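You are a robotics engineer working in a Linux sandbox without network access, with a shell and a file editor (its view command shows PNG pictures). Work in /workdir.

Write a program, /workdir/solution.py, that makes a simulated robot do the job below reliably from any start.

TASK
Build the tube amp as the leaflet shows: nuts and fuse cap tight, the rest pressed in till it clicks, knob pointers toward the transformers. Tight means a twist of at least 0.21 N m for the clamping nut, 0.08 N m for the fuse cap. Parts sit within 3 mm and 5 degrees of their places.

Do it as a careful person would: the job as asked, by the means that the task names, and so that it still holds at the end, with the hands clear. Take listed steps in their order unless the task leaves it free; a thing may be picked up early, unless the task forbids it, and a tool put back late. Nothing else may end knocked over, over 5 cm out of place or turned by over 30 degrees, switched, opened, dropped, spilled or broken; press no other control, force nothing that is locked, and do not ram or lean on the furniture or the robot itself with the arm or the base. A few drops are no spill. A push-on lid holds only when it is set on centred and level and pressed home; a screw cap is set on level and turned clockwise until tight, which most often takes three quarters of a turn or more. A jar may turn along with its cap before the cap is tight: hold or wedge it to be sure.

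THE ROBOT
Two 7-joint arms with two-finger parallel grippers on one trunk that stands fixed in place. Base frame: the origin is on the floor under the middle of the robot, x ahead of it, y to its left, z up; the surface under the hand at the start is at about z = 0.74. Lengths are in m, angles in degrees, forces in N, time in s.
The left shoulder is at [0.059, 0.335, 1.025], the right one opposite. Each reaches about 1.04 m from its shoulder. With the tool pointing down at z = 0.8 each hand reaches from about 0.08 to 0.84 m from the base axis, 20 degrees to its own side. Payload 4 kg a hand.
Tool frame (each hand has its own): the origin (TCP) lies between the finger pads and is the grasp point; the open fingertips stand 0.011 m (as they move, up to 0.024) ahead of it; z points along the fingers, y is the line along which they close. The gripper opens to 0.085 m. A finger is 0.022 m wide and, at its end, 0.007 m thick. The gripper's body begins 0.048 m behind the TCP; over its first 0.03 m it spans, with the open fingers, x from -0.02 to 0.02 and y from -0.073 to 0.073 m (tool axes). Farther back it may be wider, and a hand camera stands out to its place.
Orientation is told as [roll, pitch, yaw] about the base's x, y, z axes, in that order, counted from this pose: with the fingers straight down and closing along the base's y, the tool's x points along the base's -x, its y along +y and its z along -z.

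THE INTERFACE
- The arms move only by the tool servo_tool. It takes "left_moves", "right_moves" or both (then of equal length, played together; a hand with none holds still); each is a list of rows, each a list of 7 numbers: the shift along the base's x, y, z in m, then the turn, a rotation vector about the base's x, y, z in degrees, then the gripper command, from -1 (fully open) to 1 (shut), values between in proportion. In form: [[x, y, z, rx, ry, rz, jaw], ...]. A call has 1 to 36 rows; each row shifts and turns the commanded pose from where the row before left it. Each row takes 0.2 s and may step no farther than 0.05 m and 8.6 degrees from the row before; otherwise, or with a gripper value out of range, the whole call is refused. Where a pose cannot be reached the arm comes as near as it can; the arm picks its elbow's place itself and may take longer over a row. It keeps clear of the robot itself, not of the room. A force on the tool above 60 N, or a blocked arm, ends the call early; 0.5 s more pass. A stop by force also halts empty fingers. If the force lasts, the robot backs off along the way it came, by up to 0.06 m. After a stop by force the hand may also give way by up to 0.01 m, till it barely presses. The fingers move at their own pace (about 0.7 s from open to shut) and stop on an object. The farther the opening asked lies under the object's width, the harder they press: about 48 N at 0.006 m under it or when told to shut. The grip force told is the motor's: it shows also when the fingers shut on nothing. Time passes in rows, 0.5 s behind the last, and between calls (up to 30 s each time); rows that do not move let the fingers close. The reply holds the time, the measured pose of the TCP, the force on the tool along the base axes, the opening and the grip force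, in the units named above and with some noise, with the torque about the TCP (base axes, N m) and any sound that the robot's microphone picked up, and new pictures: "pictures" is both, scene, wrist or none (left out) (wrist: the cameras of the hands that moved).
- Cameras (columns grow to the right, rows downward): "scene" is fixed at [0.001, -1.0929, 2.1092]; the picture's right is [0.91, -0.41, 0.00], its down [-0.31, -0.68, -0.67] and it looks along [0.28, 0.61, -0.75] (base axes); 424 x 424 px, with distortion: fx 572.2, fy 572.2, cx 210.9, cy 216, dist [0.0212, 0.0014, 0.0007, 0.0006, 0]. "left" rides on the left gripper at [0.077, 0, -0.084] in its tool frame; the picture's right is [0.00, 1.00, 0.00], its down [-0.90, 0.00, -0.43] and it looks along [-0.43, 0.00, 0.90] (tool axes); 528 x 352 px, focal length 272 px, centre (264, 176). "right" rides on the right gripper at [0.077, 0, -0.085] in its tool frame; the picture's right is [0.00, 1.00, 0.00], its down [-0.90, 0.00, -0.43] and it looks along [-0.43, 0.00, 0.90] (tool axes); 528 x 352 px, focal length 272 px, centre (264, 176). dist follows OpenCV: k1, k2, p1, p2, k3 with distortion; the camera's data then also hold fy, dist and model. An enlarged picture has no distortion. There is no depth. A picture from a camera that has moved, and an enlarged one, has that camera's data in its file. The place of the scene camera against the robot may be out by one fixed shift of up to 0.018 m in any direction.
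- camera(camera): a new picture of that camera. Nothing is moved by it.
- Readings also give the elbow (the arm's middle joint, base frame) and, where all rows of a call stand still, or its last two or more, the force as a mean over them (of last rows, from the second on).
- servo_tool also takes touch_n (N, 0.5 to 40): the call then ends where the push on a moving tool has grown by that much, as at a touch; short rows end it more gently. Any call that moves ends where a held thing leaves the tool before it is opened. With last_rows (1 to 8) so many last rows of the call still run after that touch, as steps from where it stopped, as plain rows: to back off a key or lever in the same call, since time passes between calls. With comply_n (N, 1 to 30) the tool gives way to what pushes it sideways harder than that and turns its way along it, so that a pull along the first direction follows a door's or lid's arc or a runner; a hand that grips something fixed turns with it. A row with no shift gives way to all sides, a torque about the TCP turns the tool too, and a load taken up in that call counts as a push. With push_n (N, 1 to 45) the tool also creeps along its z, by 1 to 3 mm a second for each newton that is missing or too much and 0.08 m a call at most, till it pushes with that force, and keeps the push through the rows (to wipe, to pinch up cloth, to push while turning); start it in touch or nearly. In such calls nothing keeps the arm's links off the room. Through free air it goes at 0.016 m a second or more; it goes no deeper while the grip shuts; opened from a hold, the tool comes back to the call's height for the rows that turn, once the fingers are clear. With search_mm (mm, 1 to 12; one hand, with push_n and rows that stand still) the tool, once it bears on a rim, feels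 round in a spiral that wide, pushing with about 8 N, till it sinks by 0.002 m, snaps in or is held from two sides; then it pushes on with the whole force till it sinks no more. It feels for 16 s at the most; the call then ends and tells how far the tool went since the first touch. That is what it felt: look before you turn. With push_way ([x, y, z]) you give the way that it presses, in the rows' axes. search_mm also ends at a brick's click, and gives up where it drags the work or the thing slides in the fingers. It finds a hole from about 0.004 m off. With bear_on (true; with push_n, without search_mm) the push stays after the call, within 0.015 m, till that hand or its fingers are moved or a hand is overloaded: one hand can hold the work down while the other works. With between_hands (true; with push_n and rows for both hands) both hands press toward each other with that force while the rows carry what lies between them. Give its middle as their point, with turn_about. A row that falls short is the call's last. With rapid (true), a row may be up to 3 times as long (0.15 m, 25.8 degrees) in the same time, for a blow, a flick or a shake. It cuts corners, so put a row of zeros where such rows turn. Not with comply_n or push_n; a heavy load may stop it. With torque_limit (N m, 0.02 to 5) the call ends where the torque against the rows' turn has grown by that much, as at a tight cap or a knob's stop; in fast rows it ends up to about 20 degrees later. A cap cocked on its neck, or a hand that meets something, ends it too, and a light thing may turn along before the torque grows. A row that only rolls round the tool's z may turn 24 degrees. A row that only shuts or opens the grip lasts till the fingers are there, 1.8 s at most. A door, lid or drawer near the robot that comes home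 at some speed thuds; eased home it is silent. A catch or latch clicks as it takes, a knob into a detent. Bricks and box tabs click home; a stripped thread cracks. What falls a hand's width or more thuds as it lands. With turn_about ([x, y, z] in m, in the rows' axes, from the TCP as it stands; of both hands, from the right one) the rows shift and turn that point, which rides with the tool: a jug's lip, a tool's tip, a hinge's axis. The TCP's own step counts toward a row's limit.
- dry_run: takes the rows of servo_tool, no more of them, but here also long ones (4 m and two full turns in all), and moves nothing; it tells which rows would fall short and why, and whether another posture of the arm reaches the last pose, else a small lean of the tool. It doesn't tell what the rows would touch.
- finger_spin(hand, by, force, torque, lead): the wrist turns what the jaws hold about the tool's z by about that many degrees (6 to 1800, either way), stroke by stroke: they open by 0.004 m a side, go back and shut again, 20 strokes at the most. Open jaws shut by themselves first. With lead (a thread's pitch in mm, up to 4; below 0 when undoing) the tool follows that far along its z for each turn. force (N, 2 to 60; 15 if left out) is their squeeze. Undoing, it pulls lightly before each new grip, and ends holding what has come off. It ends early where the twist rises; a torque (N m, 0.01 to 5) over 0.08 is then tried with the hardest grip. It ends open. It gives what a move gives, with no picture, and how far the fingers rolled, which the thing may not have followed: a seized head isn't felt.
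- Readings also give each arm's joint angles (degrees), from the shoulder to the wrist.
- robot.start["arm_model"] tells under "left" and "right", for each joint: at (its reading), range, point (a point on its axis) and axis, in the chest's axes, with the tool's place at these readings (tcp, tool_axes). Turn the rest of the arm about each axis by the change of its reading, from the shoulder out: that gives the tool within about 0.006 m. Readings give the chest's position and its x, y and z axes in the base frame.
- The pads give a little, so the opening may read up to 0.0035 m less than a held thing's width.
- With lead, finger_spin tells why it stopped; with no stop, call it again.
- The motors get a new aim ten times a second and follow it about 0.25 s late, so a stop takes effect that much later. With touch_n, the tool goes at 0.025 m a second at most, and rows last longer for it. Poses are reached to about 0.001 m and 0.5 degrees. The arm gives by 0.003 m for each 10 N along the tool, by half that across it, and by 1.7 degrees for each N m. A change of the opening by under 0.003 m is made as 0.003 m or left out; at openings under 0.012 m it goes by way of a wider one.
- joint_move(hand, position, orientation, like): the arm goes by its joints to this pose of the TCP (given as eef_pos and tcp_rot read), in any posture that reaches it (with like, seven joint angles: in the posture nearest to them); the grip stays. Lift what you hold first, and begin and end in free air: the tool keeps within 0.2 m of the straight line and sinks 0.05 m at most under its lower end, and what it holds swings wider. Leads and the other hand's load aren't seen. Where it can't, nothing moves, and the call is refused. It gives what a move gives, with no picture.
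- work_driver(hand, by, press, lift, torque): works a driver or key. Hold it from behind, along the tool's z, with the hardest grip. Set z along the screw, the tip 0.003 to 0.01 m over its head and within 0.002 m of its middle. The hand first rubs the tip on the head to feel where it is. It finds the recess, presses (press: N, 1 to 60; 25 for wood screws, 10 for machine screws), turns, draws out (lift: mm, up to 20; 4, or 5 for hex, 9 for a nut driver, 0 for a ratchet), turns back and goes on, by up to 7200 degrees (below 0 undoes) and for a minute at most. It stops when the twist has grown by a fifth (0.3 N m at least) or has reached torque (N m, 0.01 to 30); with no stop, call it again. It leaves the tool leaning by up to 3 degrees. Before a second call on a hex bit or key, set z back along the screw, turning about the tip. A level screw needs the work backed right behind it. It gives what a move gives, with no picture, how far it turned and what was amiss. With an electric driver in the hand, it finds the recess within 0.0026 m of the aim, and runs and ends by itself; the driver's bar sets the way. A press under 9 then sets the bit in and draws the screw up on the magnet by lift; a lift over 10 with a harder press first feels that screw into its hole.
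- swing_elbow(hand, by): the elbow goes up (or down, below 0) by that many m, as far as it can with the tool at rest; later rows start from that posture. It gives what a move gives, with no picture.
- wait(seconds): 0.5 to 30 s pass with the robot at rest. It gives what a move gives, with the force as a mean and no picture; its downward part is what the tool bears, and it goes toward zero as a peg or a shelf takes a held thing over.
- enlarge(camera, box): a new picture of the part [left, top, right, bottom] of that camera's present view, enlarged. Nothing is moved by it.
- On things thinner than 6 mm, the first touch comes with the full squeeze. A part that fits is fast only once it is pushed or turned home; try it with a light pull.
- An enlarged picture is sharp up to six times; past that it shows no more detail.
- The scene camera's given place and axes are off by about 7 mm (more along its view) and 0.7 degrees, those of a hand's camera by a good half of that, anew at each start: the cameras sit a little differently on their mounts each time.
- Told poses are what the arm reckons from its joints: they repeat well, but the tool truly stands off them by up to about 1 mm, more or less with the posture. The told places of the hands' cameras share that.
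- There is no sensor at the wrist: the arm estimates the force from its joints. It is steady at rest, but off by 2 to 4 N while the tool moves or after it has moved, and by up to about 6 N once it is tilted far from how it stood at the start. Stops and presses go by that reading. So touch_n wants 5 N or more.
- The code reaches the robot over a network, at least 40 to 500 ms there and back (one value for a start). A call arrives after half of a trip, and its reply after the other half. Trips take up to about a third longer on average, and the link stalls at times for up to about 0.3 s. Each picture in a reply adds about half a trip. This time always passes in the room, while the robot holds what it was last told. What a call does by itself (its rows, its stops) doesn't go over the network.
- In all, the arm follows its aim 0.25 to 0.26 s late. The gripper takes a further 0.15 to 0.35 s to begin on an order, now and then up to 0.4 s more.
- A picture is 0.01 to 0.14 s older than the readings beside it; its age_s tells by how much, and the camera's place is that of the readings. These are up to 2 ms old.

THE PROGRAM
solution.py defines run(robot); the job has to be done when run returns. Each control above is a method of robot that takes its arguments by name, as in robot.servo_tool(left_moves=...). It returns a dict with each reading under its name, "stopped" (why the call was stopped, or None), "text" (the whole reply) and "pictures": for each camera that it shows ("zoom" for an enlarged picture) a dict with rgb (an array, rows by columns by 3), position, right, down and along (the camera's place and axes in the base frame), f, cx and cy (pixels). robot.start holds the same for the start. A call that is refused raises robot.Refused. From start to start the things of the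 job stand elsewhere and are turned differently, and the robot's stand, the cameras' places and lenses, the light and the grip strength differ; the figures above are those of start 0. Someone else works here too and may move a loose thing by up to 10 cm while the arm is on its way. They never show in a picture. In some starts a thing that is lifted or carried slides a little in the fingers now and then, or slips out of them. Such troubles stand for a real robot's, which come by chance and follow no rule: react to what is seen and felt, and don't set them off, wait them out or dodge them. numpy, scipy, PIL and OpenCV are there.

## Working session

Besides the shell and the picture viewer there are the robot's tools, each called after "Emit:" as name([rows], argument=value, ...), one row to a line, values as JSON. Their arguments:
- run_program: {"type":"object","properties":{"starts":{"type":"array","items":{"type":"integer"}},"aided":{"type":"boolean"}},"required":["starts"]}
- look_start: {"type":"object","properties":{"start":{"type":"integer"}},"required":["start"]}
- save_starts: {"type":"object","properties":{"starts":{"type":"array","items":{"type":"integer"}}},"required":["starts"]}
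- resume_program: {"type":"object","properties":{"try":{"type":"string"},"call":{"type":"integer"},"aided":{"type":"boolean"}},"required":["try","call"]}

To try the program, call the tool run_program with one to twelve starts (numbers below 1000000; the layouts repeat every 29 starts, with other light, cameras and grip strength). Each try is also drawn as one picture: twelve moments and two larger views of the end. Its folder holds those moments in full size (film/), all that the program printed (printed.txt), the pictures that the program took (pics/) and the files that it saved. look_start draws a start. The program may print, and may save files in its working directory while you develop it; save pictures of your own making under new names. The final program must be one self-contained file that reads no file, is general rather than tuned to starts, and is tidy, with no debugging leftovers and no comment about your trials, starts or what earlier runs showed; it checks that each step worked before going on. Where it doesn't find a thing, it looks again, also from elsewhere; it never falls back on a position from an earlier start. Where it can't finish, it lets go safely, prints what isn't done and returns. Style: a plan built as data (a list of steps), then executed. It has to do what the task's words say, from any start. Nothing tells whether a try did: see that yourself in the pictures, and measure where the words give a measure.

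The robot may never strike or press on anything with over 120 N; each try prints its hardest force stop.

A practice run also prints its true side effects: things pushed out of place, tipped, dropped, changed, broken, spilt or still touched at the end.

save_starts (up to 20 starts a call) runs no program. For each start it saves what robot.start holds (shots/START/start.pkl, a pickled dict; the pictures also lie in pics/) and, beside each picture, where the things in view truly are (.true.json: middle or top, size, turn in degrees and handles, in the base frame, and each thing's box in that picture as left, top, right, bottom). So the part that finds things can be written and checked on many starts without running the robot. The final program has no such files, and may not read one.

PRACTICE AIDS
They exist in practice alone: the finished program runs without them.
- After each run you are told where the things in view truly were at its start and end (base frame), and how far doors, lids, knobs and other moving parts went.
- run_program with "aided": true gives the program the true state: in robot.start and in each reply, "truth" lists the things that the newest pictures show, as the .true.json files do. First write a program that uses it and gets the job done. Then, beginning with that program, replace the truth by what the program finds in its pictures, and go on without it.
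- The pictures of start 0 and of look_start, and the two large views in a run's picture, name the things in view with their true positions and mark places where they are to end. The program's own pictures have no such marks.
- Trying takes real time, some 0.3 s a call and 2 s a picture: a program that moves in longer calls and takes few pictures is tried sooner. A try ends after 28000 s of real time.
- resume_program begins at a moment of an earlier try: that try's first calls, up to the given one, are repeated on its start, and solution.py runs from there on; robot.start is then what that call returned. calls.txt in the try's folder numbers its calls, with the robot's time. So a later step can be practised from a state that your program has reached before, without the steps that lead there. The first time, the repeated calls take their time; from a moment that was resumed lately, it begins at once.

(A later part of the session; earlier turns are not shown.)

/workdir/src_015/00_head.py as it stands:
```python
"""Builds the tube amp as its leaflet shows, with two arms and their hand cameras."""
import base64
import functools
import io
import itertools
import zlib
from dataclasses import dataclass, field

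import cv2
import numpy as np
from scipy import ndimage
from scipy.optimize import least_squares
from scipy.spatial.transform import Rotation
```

```bash
cd /workdir && ls -la && wc -l src/* && cat dev.py && cat build.py
```

```text
total 512
drwxr-xr-x 11 agent agent   4096 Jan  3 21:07 .
drwxr-xr-x 22 root  root    4096 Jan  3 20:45 ..
drwxr-xr-x  2 agent agent   4096 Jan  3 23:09 __pycache__
-rw-r--r--  1 agent agent    194 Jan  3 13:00 build.py
-rw-r--r--  1 agent agent  16760 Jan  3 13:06 cal.pkl
-rw-r--r--  1 agent agent   6701 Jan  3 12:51 collect1.py
-rw-r--r--  1 agent agent   8180 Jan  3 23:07 dev.py
-rw-r--r--  1 agent agent   5454 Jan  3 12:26 ex.py
-rw-r--r--  1 agent agent 201318 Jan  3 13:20 labels.pkl
-rw-r--r--  1 agent agent   6163 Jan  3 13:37 leaf.pkl
drwxr-xr-x  2 agent agent   4096 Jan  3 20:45 net
drwxr-xr-x  2 agent agent   4096 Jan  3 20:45 pics
drwxr-xr-x 59 agent agent   4096 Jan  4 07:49 runs
drwxr-xr-x 31 agent agent   4096 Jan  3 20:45 shots
-rw-r--r--  1 agent agent 201257 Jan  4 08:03 sol.py
-rw-r--r--  1 agent agent    485 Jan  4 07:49 solution.py
drwxr-xr-x  2 agent agent   4096 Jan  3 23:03 src
drwxr-xr-x  2 agent agent   4096 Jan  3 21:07 src_015
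drwxr-xr-x  3 agent agent   4096 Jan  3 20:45 start0
-rw-r--r--  1 agent agent   2431 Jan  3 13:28 test1.py
drwxr-xr-x  2 agent agent   4096 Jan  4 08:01 tools
    15 src/00_head.py
   229 src/10_geometry.py
    59 src/20_hand.py
   167 src/30_edges.py
   162 src/40_parts.py
   239 src/50_arm.py
   132 src/55_spotter.py
   109 src/60_finding.py
   179 src/70_bench.py
   301 src/75_lookout.py
   337 src/80_planner.py
   287 src/90_job.py
   904 src/99_weights.py
  3120 total
"""dev harness: logs calls, keeps pictures and state"""
import sys,os,time,pickle,traceback,builtins
os.environ['OPENBLAS_NUM_THREADS']='1'
sys.path.insert(0,'/workdir')
import numpy as np,cv2
cv2.setNumThreads(0)
import sol
np.set_printoptions(precision=2,suppress=True,linewidth=200)
LOG=None;N=[0];T=[0];T0=time.time()
def log(*a): LOG.write(' '.join(str(x) for x in a)+'\n');LOG.flush()
class Proxy:
    def __init__(s,r): s._r=r;s.start=r.start;s.Refused=r.Refused
    def __getattr__(s,name):
        f=getattr(s._r,name)
        def call(**k):
            try: r=f(**k)
            except s.Refused as x: N[0]+=1;log(f'#{N[0]}',name,'REFUSED',x,{a:np.round(b,3) if not isinstance(b,str) else b for a,b in k.items()});raise
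            N[0]+=1;T[0]=r.get('t',T[0])
            if name in('camera','enlarge'):
                if 'heard' in r['text']: log('  photo',r['text'][r['text'].index('heard'):][:40])
                return r
            h=k.get('hand') or ('left' if 'left_moves' in k else 'right' if 'right_moves' in k else LAST[0]);LAST[0]=h
            m=k.get(h+'_moves');o={a:b for a,b in k.items() if a not in('hand','position','orientation','like',h+'_moves')}
            ex=[l for l in r['text'].split('\n') if l and not l.startswith(('left','right','chest','t:','stops so far'))]
            log(f"#{N[0]} t{r['t']:.0f} {name[:5]} {h[0]}",f"n{len(m)} {(np.sum(m,0)[:3]*1e3).round(1)} j{m[-1][6]:.2f}" if m else '',o or '','->',(np.array(r[h+'_eef_pos'])*1e3).round(1),'w%.1f'%(r[h+'_width']*1e3),'F',np.round(r[h+'_force']),*( ['q',np.round(r[h+'_joint angles']).astype(int)] if name=='joint_move' else []),(r['stopped'] or '')[:0],[e.replace('; the commanded pose now lies on the row\'s line, as far along as the tool got','') for e in ex] or '')
            return r
        return call
LAST=['left']
def hook(cls,name,after=None,before=None):
    f=getattr(cls,name)
    def g(self,*a,**k):
        if before: before(self,*a,**k)
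        r=f(self,*a,**k)
        if after: after(self,r,*a,**k)
        return r
    setattr(cls,name,g)
def pp(p): return (p.p,p.R)
def parts(L): return [(sol.KINDS.index(p.kind),pp(p.pose),p.support,p.trust) for p in L]
B=[None]
def desc(p):
    q=B[0].bench.frame.inverse()@p.pose
    return f"{p.kind.name} {(q.p*1e3).round(1)} tilt {sol.angle(q.z,sol.Z):.0f} az {np.degrees(np.arctan2(q.z[1],q.z[0])):.0f} sup {p.support:.2f} sure {p.sureness:.1f} n{len(p.views)}"
def state(name):
    b=B[0].bench
    pickle.dump(dict(n=N[0],frame=pp(b.frame),leaflet=b.leaflet and pp(b.leaflet),loose=parts(b.loose),mounted=parts(b.mounted),active=b.active and b.active.side,
        arms=[(pp(a.mount),a.chassis and pp(a.chassis),a.jaw,pp(a.aim)) for a in b.arms]),open(f'state_{name}.pkl','wb'))
def restore(b,path):
    S=pickle.load(open(path,'rb'));P=lambda x:x and sol.Pose(*x);mk=lambda L:[sol.Part(sol.KINDS[k],P(q),t,s) for k,q,s,t in L]
    b.frame,b.leaflet,b.loose,b.mounted=P(S['frame']),P(S['leaflet']),mk(S['loose']),mk(S['mounted'])
    for a,(m,c,j,aim) in zip(b.arms,S['arms']):
        a.mount,a.chassis,a.jaw,a.aim=P(m),P(c),j,P(aim)
        if a.side==S['active']: b.active=a
    N[0]=S['n'];b.arms[0].sounds=['snap']*sum(p.kind in sol.PRESSED for p in b.mounted);b.arms[1].sounds=[]
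def install():
    global LOG
    LOG=open('log.txt','w');PF=open('pics.pkl','wb');K=[0]
    sol.print=lambda *a:(log(*a),builtins.print(*a) if str(a[0]).startswith(('FAILED','Stopped','The amp')) else None)
    def photo(arm,p,*a,**k):
        b=B[0].bench;p.i=K[0];K[0]+=1
        pickle.dump(dict(jpg=cv2.imencode('.jpg',p.rgb[...,::-1],[cv2.IMWRITE_JPEG_QUALITY,95,cv2.IMWRITE_JPEG_SAMPLING_FACTOR,cv2.IMWRITE_JPEG_SAMPLING_FACTOR_444])[1],f=p.f,c=p.centre,told=pp(p.told),mount=pp(arm.mount),tool=pp(p.tool),opening=p.opening,side=p.side,target=p.target,n=N[0],
            by=sys._getframe(2).f_code.co_name,load=arm.load and parts([arm.load])[0],loose=parts(b.loose),mounted=parts(b.mounted),frame=pp(b.frame)),PF);PF.flush()
    hook(sol.Arm,'photo',photo)
    hook(sol.Builder,'__init__',lambda s,r,*a:B.__setitem__(0,s))
    hook(sol.Builder,'prepare',lambda s,r:[log('frame',s.bench.frame.p*1e3,[a.chassis.p*1e3 for a in s.bench.arms],'leaflet',s.bench.leaflet and s.bench.frame.inner(s.bench.leaflet.p)*1e3)]+[log('  ',desc(p)) for p in s.bench.loose])
    hook(sol.Lookout,'inspect',lambda s,r,p:log(f'  inspect pic{K[0]-1}',desc(r) if r else 'GONE '+p.kind.name))
    lean=lambda m:'roll' if m.hold.width==0 else 'ends' if abs(m.hold.tool.R[2,1])>.5 else f"{sol.angle(m.hold.tool.z,-sol.Z):.0f}"
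    hook(sol.Builder,'choose',lambda s,m,*a:log('  move',m and f"{m.part.kind.name} {m.arm.side} lean {lean(m)} cost {m.cost:.1f} {'seat' if m.final else 'stage'} open {m.opening*1e3:.0f} goal {(s.bench.frame.inner(m.goal.p)*1e3).round()} up {m.goal.z[2]:.0f} cpu {time.process_time():.0f}"))
    hook(sol.Lookout,'survey',lambda s,r,t,*a:log(f'  survey {len(t)} pics {len(r)} missing',{k.name:s.bench.missing(k) for k in sol.KINDS if s.bench.missing(k)}))
    FITS=[];fs,fp,cl=sol.fit_solid,sol.fit_part,sol.Lookout.check_load
    def fit_solid(*a,**k): r=fs(*a,**k);FITS.append(r);del FITS[:-40];return r
    def fit_part(kind,guess,*a,**k):
        r=fp(kind,guess,*a,**k);f=sys._getframe(1)
        if f.f_code.co_name=='check_seat':
            o=f.f_locals['seat'].inverse()@r.pose;log(f'  seen pic{K[0]-1}',(o.p*1e3).round(1),f'tilt {sol.angle(o.z,sol.Z):.1f} spin {sol.turn_vector(o.R)[2]:.1f} sup {r.support:.2f}')
        return r
    def check_load(arm):
        FITS.clear();p=arm.load.pose;r=cl(arm);q=arm.load.pose
        log(f'  load pic{K[0]-1}',r,[round(f.support,2) for f in FITS[:4]],len(FITS),((q.p-p.p)*1e3).round(1),sol.turn_vector(q.R@p.R.T).round(1));return r
    sol.fit_solid,sol.fit_part,sol.Lookout.check_load=fit_solid,fit_part,staticmethod(check_load)
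    hook(sol.Lookout,'check_chassis',lambda s,r,arm,st:log(f'  chassis {FITS[-1].support:.2f}',arm.chassis.inner(r.p)*1e3))
    hook(sol.Builder,'line_up',lambda s,r,arm,*a:log('  home',(arm.carrying(r).p*1e3).round(1)))
    hook(sol.Builder,'press_top',before=lambda s,p,*a:log('  top',p.kind.name,(p.pose.outer((p.kind.top+sol.fingertip(0))*sol.Z)*1e3).round(1)))
    def step(s,st):
        i=[x is st for x in sol.PLAN].index(True);state(i);log(f'=== step {i} {st.kind.name} call {N[0]} t {T[0]:.0f} cpu {time.process_time():.0f} pic{K[0]} real {time.time()-T0:.0f}')
    hook(sol.Builder,'do',before=step)
def audit(b):
    B_=b.bench;P=[];arm=B_.active;c=B_.frame.p+.02*sol.Z
    for y in(-.07,.07):
        own=[]
        for k in range(3): b.lookout.stand_by(c+y*sol.Y,[.27,.32],own,[arm]);own.append(arm.photo(c+y*sol.Y,.17))
        P+=own
    for p in B_.mounted:
        if p.kind in(sol.FUSE,sol.SMALL_TUBE): continue
        f=sol.fit_part(p.kind,p.pose,P,sol.Group([(o.kind.body,o.pose) for o in B_.mounted if o is not p]),rough=False);o=p.pose.inverse()@f.pose
        log(f'  audit {p.kind.name}',(o.p*1e3).round(1),f'tilt {sol.angle(o.z,sol.Z):.1f} spin {sol.turn_vector(o.R)[2]:.1f} sup {f.support:.2f}')
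def drop_test():
    m=sol.Builder.mount;done=[]
    def mount(s,arm,step,goal):
        if done: return m(s,arm,step,goal)
        done.append(1);arm.slide(arm.aim.shifted(s.bench.frame.R@[-.028,0,-.06]),rest=3)
        arm.load=None;arm.rows([[0,0,0,0,7,0]]*3+[sol.STILL]*2);arm.grip(.02);arm.grip(0)
        raise sol.Trouble('test drop')
    sol.Builder.mount=mount
def run(robot,resume=None,steps=None):
    install();robot=Proxy(robot)
    try:
        if resume is None and steps is None: return sol.run(robot)
        b=sol.Builder(robot)
        if resume: restore(b.bench,resume)
        else: b.prepare()
        for i in steps:
            try: b.do(sol.PLAN[i])
            except Exception:
                log(traceback.format_exc());sol.print('FAILED',i,sol.PLAN[i].kind.name);b.leave(sol.PLAN[i])
        if 18 in steps: audit(b)
        b.leave(sol.PLAN[-1])
    except BaseException: log(traceback.format_exc());raise
    finally: log(f'END call {N[0]} t {T[0]:.0f} cpu {time.process_time():.0f} real {time.time()-T0:.0f} snaps',B[0].bench.heard('snap'),B[0].bench.heard('pop'));state('end')
import glob,sys
out='\n\n'.join(open(f).read().rstrip('\n')+'\n' for f in sorted(glob.glob('/workdir/src/[0-9]*.py')))
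open(sys.argv[1] if len(sys.argv)>1 else '/workdir/sol.py','w').write(out)
```

```bash
cd /workdir && cat src/00_head.py src/10_geometry.py src/20_hand.py src/40_parts.py
```

```text
"""Builds the tube amp as its leaflet shows, with two arms and their hand cameras."""
import base64
import contextlib
import functools
import io
import itertools
import re
import zlib
from dataclasses import dataclass, field, replace

import cv2
import numpy as np
from scipy import ndimage
from scipy.optimize import least_squares
from scipy.spatial.transform import Rotation
# ---------------------------------------------------------------- geometry

MM = 0.001
X, Y, Z = np.eye(3)


def first(items):
    return items[0]


def unit(v):
    v = np.asarray(v, float)
    return v / np.maximum(np.linalg.norm(v, axis=-1, keepdims=True), 1e-12)


def angle(a, b):
    """The angle between two directions, in degrees."""
    return float(np.degrees(np.arccos(np.clip(unit(a) @ unit(b), -1, 1))))


def turn(axis, degrees):
    return cv2.Rodrigues(np.radians(degrees) * unit(axis))[0]


def turn_vector(matrix):
    """A rotation as a vector, in degrees."""
    return Rotation.from_matrix(matrix).as_rotvec(degrees=True)


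def axes(z, x=(1, 0.001, 0.002)):
    """A rotation with the given z axis, and its x axis as near to x as can be."""
    z = unit(z)
    x = unit(np.asarray(x, float) - z * (z @ x))
    return np.column_stack([x, np.cross(z, x), z])


class Pose:
    """A rigid placement: outer point = R @ inner point + p."""

    def __init__(self, p=(0, 0, 0), R=np.eye(3)):
        self.p, self.R = np.array(p, float), np.array(R, float)

    def __matmul__(self, other):
        return Pose(self.outer(other.p), self.R @ other.R)

    def inverse(self):
        return Pose(-self.p @ self.R, self.R.T)

    def outer(self, points):
        return np.asarray(points) @ self.R.T + self.p

    def inner(self, points):
        return (np.asarray(points) - self.p) @ self.R

    def shifted(self, shift):
        return Pose(self.p + shift, self.R)

    def nudged(self, twist):
        """Moved along and about its own axes: a shift in m, then a rotation vector in rad."""
        return self @ Pose(twist[:3], cv2.Rodrigues(np.array(twist[3:6], float))[0])

    def toward(self, other, share):
        spin = np.radians(turn_vector(other.R @ self.R.T)) * share
        return Pose(self.p + (other.p - self.p) * share, cv2.Rodrigues(spin)[0] @ self.R)

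    @property
    def z(self):
        return self.R[:, 2]


class Lathe:
    """A solid of revolution about z.

    Its profile, (radius, height) in mm, starts on the axis below and ends on it above.
    A sharp corner is a visible rim; so is a point on a straight run, where the colour changes.
    """
    CELL, BORDER = 0.2 * MM, 0.012

    def __init__(self, *profile):
        self.profile = np.array(profile, float) * MM
        self.radius = self.profile[:, 0].max()
        self.bottom, self.top = self.profile[:, 1].min(), self.profile[:, 1].max()
        self.middle = Z * (self.bottom + self.top) / 2
        self.reach = np.hypot(self.radius, (self.top - self.bottom) / 2)
        runs = unit(np.diff(self.profile, axis=0))
        self.normals = runs[:, ::-1] * [1, -1]
        bends = (runs[:-1] * runs[1:]).sum(1)
        self.is_rim = (bends < 0.75) | (bends > 0.99999)
        self.origin = np.array([-self.radius, self.bottom]) - self.BORDER
        self.size = np.array([2 * self.radius, self.top - self.bottom]) + 2 * self.BORDER
        solid = np.zeros((self.size[::-1] / self.CELL).astype(int) + 2, np.uint8)
        section = np.vstack([self.profile, self.profile[::-1] * [-1, 1]])
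        cv2.fillPoly(solid, [np.rint((section - self.origin) / self.CELL).astype(np.int32)], 1)
        outside, inside = (cv2.distanceTransform(m, cv2.DIST_L2, 0) for m in (1 - solid, solid))
        self.depths = (outside - np.maximum(inside - 1, 0)) * self.CELL

    def distance(self, points):
        """Signed distance to the surface, below zero inside."""
        r = np.hypot(points[..., 0], points[..., 1]) - self.origin[0]
        z = points[..., 2] - self.origin[1]
        near_r, near_z = np.minimum(r, self.size[0]), np.clip(z, 0, self.size[1])
        cell = ((near_z / self.CELL + 0.5).astype(int), (near_r / self.CELL + 0.5).astype(int))
        return self.depths[cell] + np.hypot(r - near_r, z - near_z)

    def hides(self, points, eye):
        """Which of the points the solid hides from eye."""
        rays = unit(eye - points)
        nearest = ((self.middle - points) * rays).sum(1)
        first = np.maximum(nearest - self.reach, 0.7 * MM)
        last = np.maximum(nearest + self.reach, first)
        steps = first[:, None] + (last - first)[:, None] * np.linspace(0, 1, 24) ** 1.5
        return self.distance(points[:, None] + rays[:, None] * steps[..., None]).min(1) < -0.15 * MM

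    def outline(self, eye, step):
        """Points on the rims and contours as seen from eye, with the direction of the edge."""
        points, tangents = [], []
        away, bearing = np.hypot(eye[0], eye[1]), np.arctan2(eye[1], eye[0])
        level = self.profile[:-1, 0] * self.normals[:, 0]
        level = level - self.normals[:, 1] * (eye[2] - self.profile[:-1, 1])
        for k, (r, z) in enumerate(self.profile[1:-1]):
            phi = np.linspace(0, 2 * np.pi, max(10, int(2 * np.pi * r / step)), endpoint=False)
            if not self.is_rim[k]:
                facing = np.outer(self.normals[k:k + 2, 0], away * np.cos(phi - bearing))
                facing = facing > level[k:k + 2, None]
                phi = phi[facing[0] != facing[1]]
            c, s = np.cos(phi), np.sin(phi)
            points.append(np.column_stack([r * c, r * s, z + 0 * c]))
            tangents.append(np.column_stack([-s, c, 0 * c]))
        for k, (a, b) in enumerate(zip(self.profile, self.profile[1:])):
            count = int(round(np.linalg.norm(b - a) / step))
            if count and abs(level[k]) < self.normals[k, 0] * away:
                r, z = (a + np.outer((np.arange(count) + 0.5) / count, b - a)).T
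                for side in (-1, 1):
                    phi = bearing + side * np.arccos(level[k] / (self.normals[k, 0] * away))
                    out = np.array([np.cos(phi), np.sin(phi), 0])
                    points.append(np.outer(r, out) + np.outer(z, Z))
                    along = unit(out * (b - a)[0] + Z * (b - a)[1])
                    tangents.append(np.tile(along, (count, 1)))
        return np.vstack(points), np.vstack(tangents)


class Glass(Lathe):
    """A solid of revolution that can be seen through."""

    def hides(self, points, eye):
        return np.zeros(len(points), bool)


class Box:
    """A block between two corners, given in mm."""

    def __init__(self, low, high):
        low, high = np.array(low, float) * MM, np.array(high, float) * MM
        self.middle, self.half = (low + high) / 2, abs(high - low) / 2
        self.reach = np.linalg.norm(self.half)

    def distance(self, points):
        beyond = abs(points - self.middle) - self.half
        return np.linalg.norm(np.maximum(beyond, 0), axis=-1) + np.minimum(beyond.max(-1), 0)

    def hides(self, points, eye):
        rays = eye - points + 1e-9
        walls = [(self.middle + side * (self.half - 0.1 * MM) - points) / rays for side in (-1, 1)]
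        enters, leaves = np.minimum(*walls).max(1), np.maximum(*walls).min(1)
        return (enters < leaves) & (leaves > 0) & (enters < 1)

    def outline(self, eye, step):
        points, tangents = [], []
        for k, a, b in itertools.product(range(3), (-1, 1), (-1, 1)):
            count = min(int(2 * self.half[k] / step), 30)
            along = np.outer((np.arange(count) + 0.5) / max(count, 1) * 2 - 1, np.eye(3)[k])
            points.append(self.middle + (along + np.roll([0, a, b], k)) * self.half)
            tangents.append(np.tile(np.eye(3)[k], (count, 1)))
        return np.vstack(points), np.vstack(tangents)


class Ball:
    """A sphere about the origin."""

    def __init__(self, radius):
        self.middle, self.reach = np.zeros(3), radius

    def distance(self, points):
        return np.linalg.norm(points, axis=-1) - self.reach


class Group:
    """Several solids, each with its pose."""

    def __init__(self, members):
        self.members = []
        for shape, pose in members:
            inner = shape.members if isinstance(shape, Group) else [(shape, Pose())]
            self.members += [(solid, pose @ offset) for solid, offset in inner]
        self.middles = np.array([pose.outer(shape.middle) for shape, pose in self.members])
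        self.reaches = np.array([shape.reach for shape, _ in self.members])
        self.middle = self.middles.mean(0)
        self.reach = (np.linalg.norm(self.middles - self.middle, axis=1) + self.reaches).max()

    def distance(self, points, limit=0.03):
        """As for a single solid, but no more than limit, which may differ from point to point."""
        flat = points.reshape(-1, 3)
        result = np.broadcast_to(limit, points.shape[:-1]).astype(float).ravel()
        apart = np.sqrt(abs((flat ** 2).sum(1) - 2 * self.middles @ flat.T
                            + (self.middles ** 2).sum(1)[:, None]))
        near = apart < self.reaches[:, None] + result
        for k in np.flatnonzero(near.any(1)):
            shape, pose = self.members[k]
            which = np.flatnonzero(near[k])
            result[which] = np.minimum(result[which], shape.distance(pose.inner(flat[which])))
        return result.reshape(points.shape[:-1])

    def hides(self, points, eye):
        hidden = np.zeros(len(points), bool)
        aside = ((self.middles - eye) ** 2).sum(1) - (unit(points - eye) @ (self.middles - eye).T) ** 2
        near = aside < self.reaches ** 2
        for k in np.flatnonzero(near.any(0)):
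            shape, pose = self.members[k]
            which = np.flatnonzero(near[:, k] & ~hidden)
            hidden[which] = shape.hides(pose.inner(points[which]), pose.inner(eye))
        return hidden

    def outline(self, eye, step):
        points, tangents = [], []
        for shape, pose in self.members:
            own, along = shape.outline(pose.inner(eye), step)
            points.append(pose.outer(own))
            tangents.append(along @ pose.R.T)
        return np.vstack(points), np.vstack(tangents)
# ---------------------------------------------------------------- the hand

FULL_OPENING = 0.085
PAD_LENGTH, PAD_HALF_WIDTH = 0.0375, 0.011
DOWN = np.diag([-1.0, 1.0, -1.0])       # the tool's axes at no roll, pitch or yaw
CAMERA = Pose([0.076, 0, -0.0845], axes([-0.43, 0, 0.903], Y))
PICTURE, FOCAL = np.array([528, 352]), 272


def fingertip(opening):
    """How far the fingertips stand ahead of the TCP: they swing forward as they close."""
    return np.sqrt(0.0571 ** 2 - (0.0376 - (FULL_OPENING - opening) / 2) ** 2) - 0.032


def finger_poses(opening):
    """The two fingers in the tool frame: origin at the tip of the pad's face, y outward."""
    return [Pose([0, side * opening / 2, fingertip(opening)], np.diag([side, side, 1]))
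            for side in (1, -1)]


FINGER_BLOCKS = [Box((-11.3, 0, -39), (11.3, 8.5, 0.3)), Box((-12, 6, -40), (12, 14, -12)),
                 Box((-20, 0, -100), (20, 32, -38))]


def hand_shadow(opening):
    """The parts of the hand that come into its own camera's view."""
    return Group((block, pose) for pose in finger_poses(opening) for block in FINGER_BLOCKS)


def balls(xs, ys, zs, radius):
    """Balls at all combinations of these coordinates, as rows of x, y, z and radius; given in mm."""
    return np.array(list(itertools.product(xs, ys, zs, [radius]))) * MM


def carried(spheres, pose):
    return np.column_stack([pose.outer(spheres[:, :3]), spheres[:, 3]])


FINGER_BALLS = np.vstack([
    balls(np.linspace(-11, 11, 7), [0, 7], [0], 0), balls([-7.5, 0, 7.5], [3.6], [-5, -12, -20, -30], 3.6),
    balls([-3, 3], [8.5], [-11, -20, -30], 5), balls([-7, 7], [9, 18], [-46], 8),
    balls([-7, 7], [25], [-52], 9)])
BODY_BALLS = np.vstack([
    balls([0], [0], [-68], 20), balls([0], [-22, 22], [-80], 21), balls([-8, 8], [-56, 56], [-72], 14),
    balls([0], [0], [-122, -160, -200, -240], 44), balls([0], [0], [-280, -310], 58),
    balls([-42], [0], [-100], 28), balls([52], [0], [-115], 16), balls([79], [0], [-99], 25),
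    balls([60], [-30, 0, 30], [-153], 28)])


@functools.lru_cache(maxsize=None)
def hand_balls(opening):
    """The room that the hand takes up, in the tool frame."""
    return np.vstack([carried(FINGER_BALLS, pose) for pose in finger_poses(opening)] + [BODY_BALLS])


def clearance(obstacles, spheres, limit=0.03):
    """The gap between balls and a Group, up to limit; one for each set along the leading axes."""
    radii = spheres[..., 3]
    return np.minimum((obstacles.distance(spheres[..., :3], limit + radii) - radii).min(-1), limit)
# ---------------------------------------------------------------- the parts and the bench

def solids(*shapes):
    return Group((shape, Pose()) for shape in shapes)


def cylinder(radius, low, high, make=Lathe):
    return make((0, low), (radius, low), (radius, high), (0, high))


def place(x, y, z=0.0):
    """A pose at a point given in mm."""
    return Pose(np.array([x, y, z]) * MM)


@dataclass(eq=False)
class Kind:
    """A kind of part. Its frame lies in its middle, with z up when it is mounted."""
    name: str
    widths: tuple           # across the faces that the fingers take, in mm: along y, then along x
    waist: tuple            # from where to where along z those faces run, in mm
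    body: object
    look: object = None     # what a camera sees of it, where that is not its body
    symmetry: int = 0       # how many turns about z look alike; 0 for a round part

    def __post_init__(self):
        self.look = self.look or self.body
        points = self.body.outline(X, 6 * MM)[0]
        self.skin = np.column_stack([points, np.zeros(len(points))])
        self.bottom, self.top = points[:, 2].min(), points[:, 2].max()


TRANSFORMER = Kind("ring transformer", (53.6,), (-8.8, 8.8), Lathe(
    (8.7, 0), (8.7, -10.3), (10.8, -13.2), (22.8, -13.2), (26.8, -8.8), (26.8, -5), (26.8, 5),
    (26.8, 8.8), (22.8, 13.2), (10.8, 13.2), (8.7, 10.3), (8.7, 0)))
FUSE = Kind("fuse", (6,), (-16, 16), Lathe((0, -16), (3, -16), (3, -10.2), (3, 10.2), (3, 16), (0, 16)))
NUT = Kind("clamping nut", (29.4,), (-7.9, 6.9), Lathe(
    (3.1, 0), (3.1, -7.9), (13.4, -7.9), (13.4, -3.8), (14.7, -2.6), (14.7, 6.9), (13.9, 7.9),
    (3.1, 7.9), (3.1, 0)))
CAP = Kind("fuse cap", (24.6,), (-12.9, 11), Lathe(
    (0, 6), (6.9, 6), (6.9, -12.9), (12.3, -12.9), (12.3, 11), (10.8, 13), (0, 13)))
CAPACITOR = Kind("can capacitor", (27.8,), (-23, 23), Lathe(
    (0, -24), (12.9, -24), (13.9, -23.2), (13.9, -10.4), (13.9, 23.1), (12.9, 23.9), (11.4, 23.9),
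    (0, 23.9)))
JEWEL = Kind("lamp jewel", (15.8,), (-8, 2.4), Lathe(
    (0, 0.5), (4.3, 0.5), (4.3, -8), (7.9, -8), (7.9, 2.4), (6.6, 5.5), (4.3, 7.5), (0, 8.2)))
LINK_PIN = Lathe((0, -13.8), (1.4, -13.2), (2, -11.8), (2, -2), (0, -2))
LINK = Kind("bridging link", (30, 12), (-3, 14.7), Group(
    [(Box((-5.9, -14.5, -2.8), (5.9, 14.5, 14.7)), Pose())]
    + [(LINK_PIN, place(0, y)) for y in (-9.5, 9.5)]), symmetry=2)
KNOB_BODY = Lathe((0, 2), (3.1, 2), (3.1, -9.9), (13.6, -9.9), (13.6, 7.7), (11.7, 10), (0, 10))
POINTER = Box((0.2, -1.15, 9.5), (11.7, 1.15, 10.1))
KNOB = Kind("pointer knob", (27.2,), (-9.9, 7.7), KNOB_BODY, solids(KNOB_BODY, POINTER), symmetry=1)
SMALL_TUBE = Kind(
    "small tube", (20.6,), (-20, 18),
    Lathe((0, -27), (6, -27), (6, -20), (10.3, -20), (10.3, 18), (5.3, 25.2), (0, 27)),
    solids(Glass((5, -19.4), (10.1, -19.4), (10.1, 18), (8, 22.2), (5.4, 25), (0, 27.2)),
           Lathe((0, -8.3), (7.5, -8.2), (6.2, -7.8), (6.2, 10.2), (7.5, 10.6), (0, 10.7)),
           Lathe((0, 18), (10, 18), (5.3, 25.1), (0, 25.2)), cylinder(5.7, -26.3, -19.9, Glass)))
SHIELD = Kind("tube shield", (27.6,), (-29, 29), Lathe(
    (5, 28.4), (12.6, 28.4), (12.6, -29.3), (13.8, -29.3), (13.8, 29.3), (5, 29.3), (5, 28.4)))
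POWER_TUBE = Kind(
    "power tube", (29,), (-31, 31),
    Lathe((0, -41.5), (9.3, -41.5), (9.3, -31.5), (14.9, -31.5), (14.9, -14.7), (14.5, -14),
          (14.5, 31.3), (10.7, 38.6), (4.2, 41.4), (0, 41.6)),
    solids(Glass((14.4, -14.5), (14.4, 31.3), (10.7, 38.6), (4.2, 41.4), (0, 41.7)),
           cylinder(14.8, -31.4, -14.6), cylinder(8.7, -40.8, -31.6, Glass),
           Lathe((0, -5), (11, -4.9), (8.7, -4.5), (8.7, 24.4), (11, 24.8), (0, 24.9)),
           Lathe((0, 31.3), (14.2, 31.3), (10.7, 38.5), (0, 38.6))))
RECTIFIER = Kind(
    "rectifier tube", (38.2,), (2, 19),
    Lathe((0, -48), (9.3, -48), (9.3, -38), (14.9, -38), (14.9, -21.3), (14.1, -20.5), (19.1, 10.5),
          (15.8, 26.8), (9.8, 45), (4.4, 47.8), (0, 48)),
    solids(Glass((14, -21), (19.1, 10.5), (15.8, 26.8), (9.8, 45), (4.4, 47.8), (0, 48.1)),
           cylinder(14.8, -38.1, -21.3), cylinder(8.7, -47.4, -38.2, Glass),
           Lathe((0, -2.5), (11.9, -2.4), (9.4, -2), (9.4, 22), (11.9, 22.4), (0, 22.5)),
           Lathe((0, 37), (10, 37), (6.7, 45.3), (0, 45.4))))
KINDS = [TRANSFORMER, FUSE, NUT, CAP, CAPACITOR, JEWEL, LINK, KNOB, SMALL_TUBE, SHIELD, POWER_TUBE,
         RECTIFIER]
REVERSIBLE = [TRANSFORMER, FUSE]        # alike at both ends
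SLENDER = [FUSE, CAPACITOR, LINK, SMALL_TUBE, SHIELD, POWER_TUBE, RECTIFIER]


def socket(radius, height, bore, disc):
    return Lathe((0, -0.6), (radius, -0.1), (radius, height), (bore, height), (bore, -0.3),
                 (disc, -0.3), (0, -0.3))


def pair(x, y):
    return [place(x, y), place(x, -y)]


# The chassis frame lies in the middle of its top plate: x toward the transformers, y to the left.
STUDS, CAN_RINGS, OCTALS = pair(50, 105), pair(56, 45), pair(-4, 66)
NOVALS, SHAFTS = pair(-56, 47), pair(-54, 112)
HOLDER, MIDDLE_OCTAL, LAMP_POST, LINK_JACK = place(60, 0), place(-2, 0), place(-60, 0), place(-6, -116)
CHASSIS = Group(
    [(shape, pose) for shape, poses in [
        (Lathe((0, 0), (8.2, 0), (8.2, 11.7), (2.9, 16.3), (2.9, 36.6), (0, 36.6)), STUDS),
        (socket(17.2, 9.8, 15.4, 10.3), CAN_RINGS),
        (socket(16.3, 10.4, 11.1, 7.1), OCTALS + [MIDDLE_OCTAL]),
        (socket(10.9, 6.9, 6.6, 4.7), NOVALS),
        (Lathe((0, 0), (6.8, 0), (6.8, 16.9), (3.4, 16.9), (3.4, 1), (0, 1)), [HOLDER]),
        (cylinder(2.9, 0, 11.6), SHAFTS),
        (cylinder(4.2, 0, 7.2), [LAMP_POST]),
        (Box((-7.3, -16.8, 0), (7.3, 16.8, 11.6)), [LINK_JACK]),
        (cylinder(2.3, 11.5, 11.7), [LINK_JACK @ hole for hole in pair(0, 9.5)]),
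        (Box((-82, -136.9, -2), (82, 136.9, 0)), [Pose()]),
        (Box((-89.4, -144.2, -45), (89.4, 144.2, -2)), [Pose()])] for pose in poses])
MAT_LEVEL, TABLE_LEVEL = -48 * MM, -60 * MM
FLOORS = solids(Box((-190, -360, -60), (130, 360, -48)), Box((-240, -900, -100), (600, 900, -60)))
FITTINGS = solids(                                          # racks and cleats on the mat
    Box((0, 174.6, -48), (30, 349.2, -36.3)), Box((69, 174.6, -48), (111, 349.2, -36.3)),
    Box((3, -250, -48), (27, -200, -36.3)),
    Box((-103, -45, -48), (103, 45, -40)), Box((-30, -158, -48), (30, 158, -40)))
SURROUNDINGS = solids(                                      # the walls, a cloth, other work
    Box((-900, 575, -100), (600, 700, 1200)), Box((440, -900, -100), (600, 700, 1200)),
    Box((30, -510, -60), (200, -380, -15)), Box((-240, -900, -60), (440, -560, 100)))

# The leaflet's frame lies in the middle of its lower edge, with z up the sheet and x into it.
LEAFLET_LEAN = turn(Y, 30)
LEAFLET = Box((0, -210, 5), (1, 210, 302))
LEAFLET_LINES = solids(LEAFLET, *(Box((0, y, z), (0.1, y + 100.5, z + 87))
                                  for y in (-201, -100.5, 0, 100.5) for z in (12, 99, 186)))
LEAFLET_STAND = Box((0, -213, 0), (120, 213, 305))


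# ---------------------------------------------------------------- the plan

@dataclass
class Step:
    """One part to mount. Heights are in mm above the plate."""
    kind: Kind
    socket: Pose
    action: str             # lay, press or screw
    height: float           # of the mounted part's underside
    rim: float              # of the edge on which it may catch on its way there
    peak: float = 0.0       # of anything taller that it has to pass over
    torque: float = 0.0     # that counts as tight, in N m
    slack: float = 0.0      # how far above its seat the fingers may have to let go

    @property
    def seat(self):
        return self.socket.shifted(Z * (self.height * MM - self.kind.bottom))


PLAN = [
    Step(FUSE, HOLDER, "lay", 0, 16.9, slack=7),
    *(Step(TRANSFORMER, stud, "lay", 0, 11.7, peak=36.6) for stud in STUDS),
    Step(CAP, HOLDER, "screw", 10.1, 16.9, peak=32, torque=0.08),
    *(Step(NUT, stud, "screw", 26.1, 36.6, torque=0.21) for stud in STUDS),
    *(Step(CAPACITOR, ring, "press", 0, 9.8) for ring in CAN_RINGS),
    Step(JEWEL, LAMP_POST, "press", 0, 7.2, slack=3.5),
    Step(LINK, LINK_JACK, "press", 0.8, 11.6),
    *(Step(KNOB, shaft, "press", 2.1, 11.6) for shaft in SHAFTS),
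    *(Step(SMALL_TUBE, noval, "press", 1, 6.9) for noval in NOVALS),
    *(Step(SHIELD, noval, "press", 0, 6.9, peak=55) for noval in NOVALS),
    *(Step(POWER_TUBE, octal, "press", 1.2, 10.4) for octal in OCTALS),
    Step(RECTIFIER, MIDDLE_OCTAL, "press", 0.9, 10.4),
]
NEEDED = [step.kind for step in PLAN]
PRESSED = [step.kind for step in PLAN if step.action == "press"]
```

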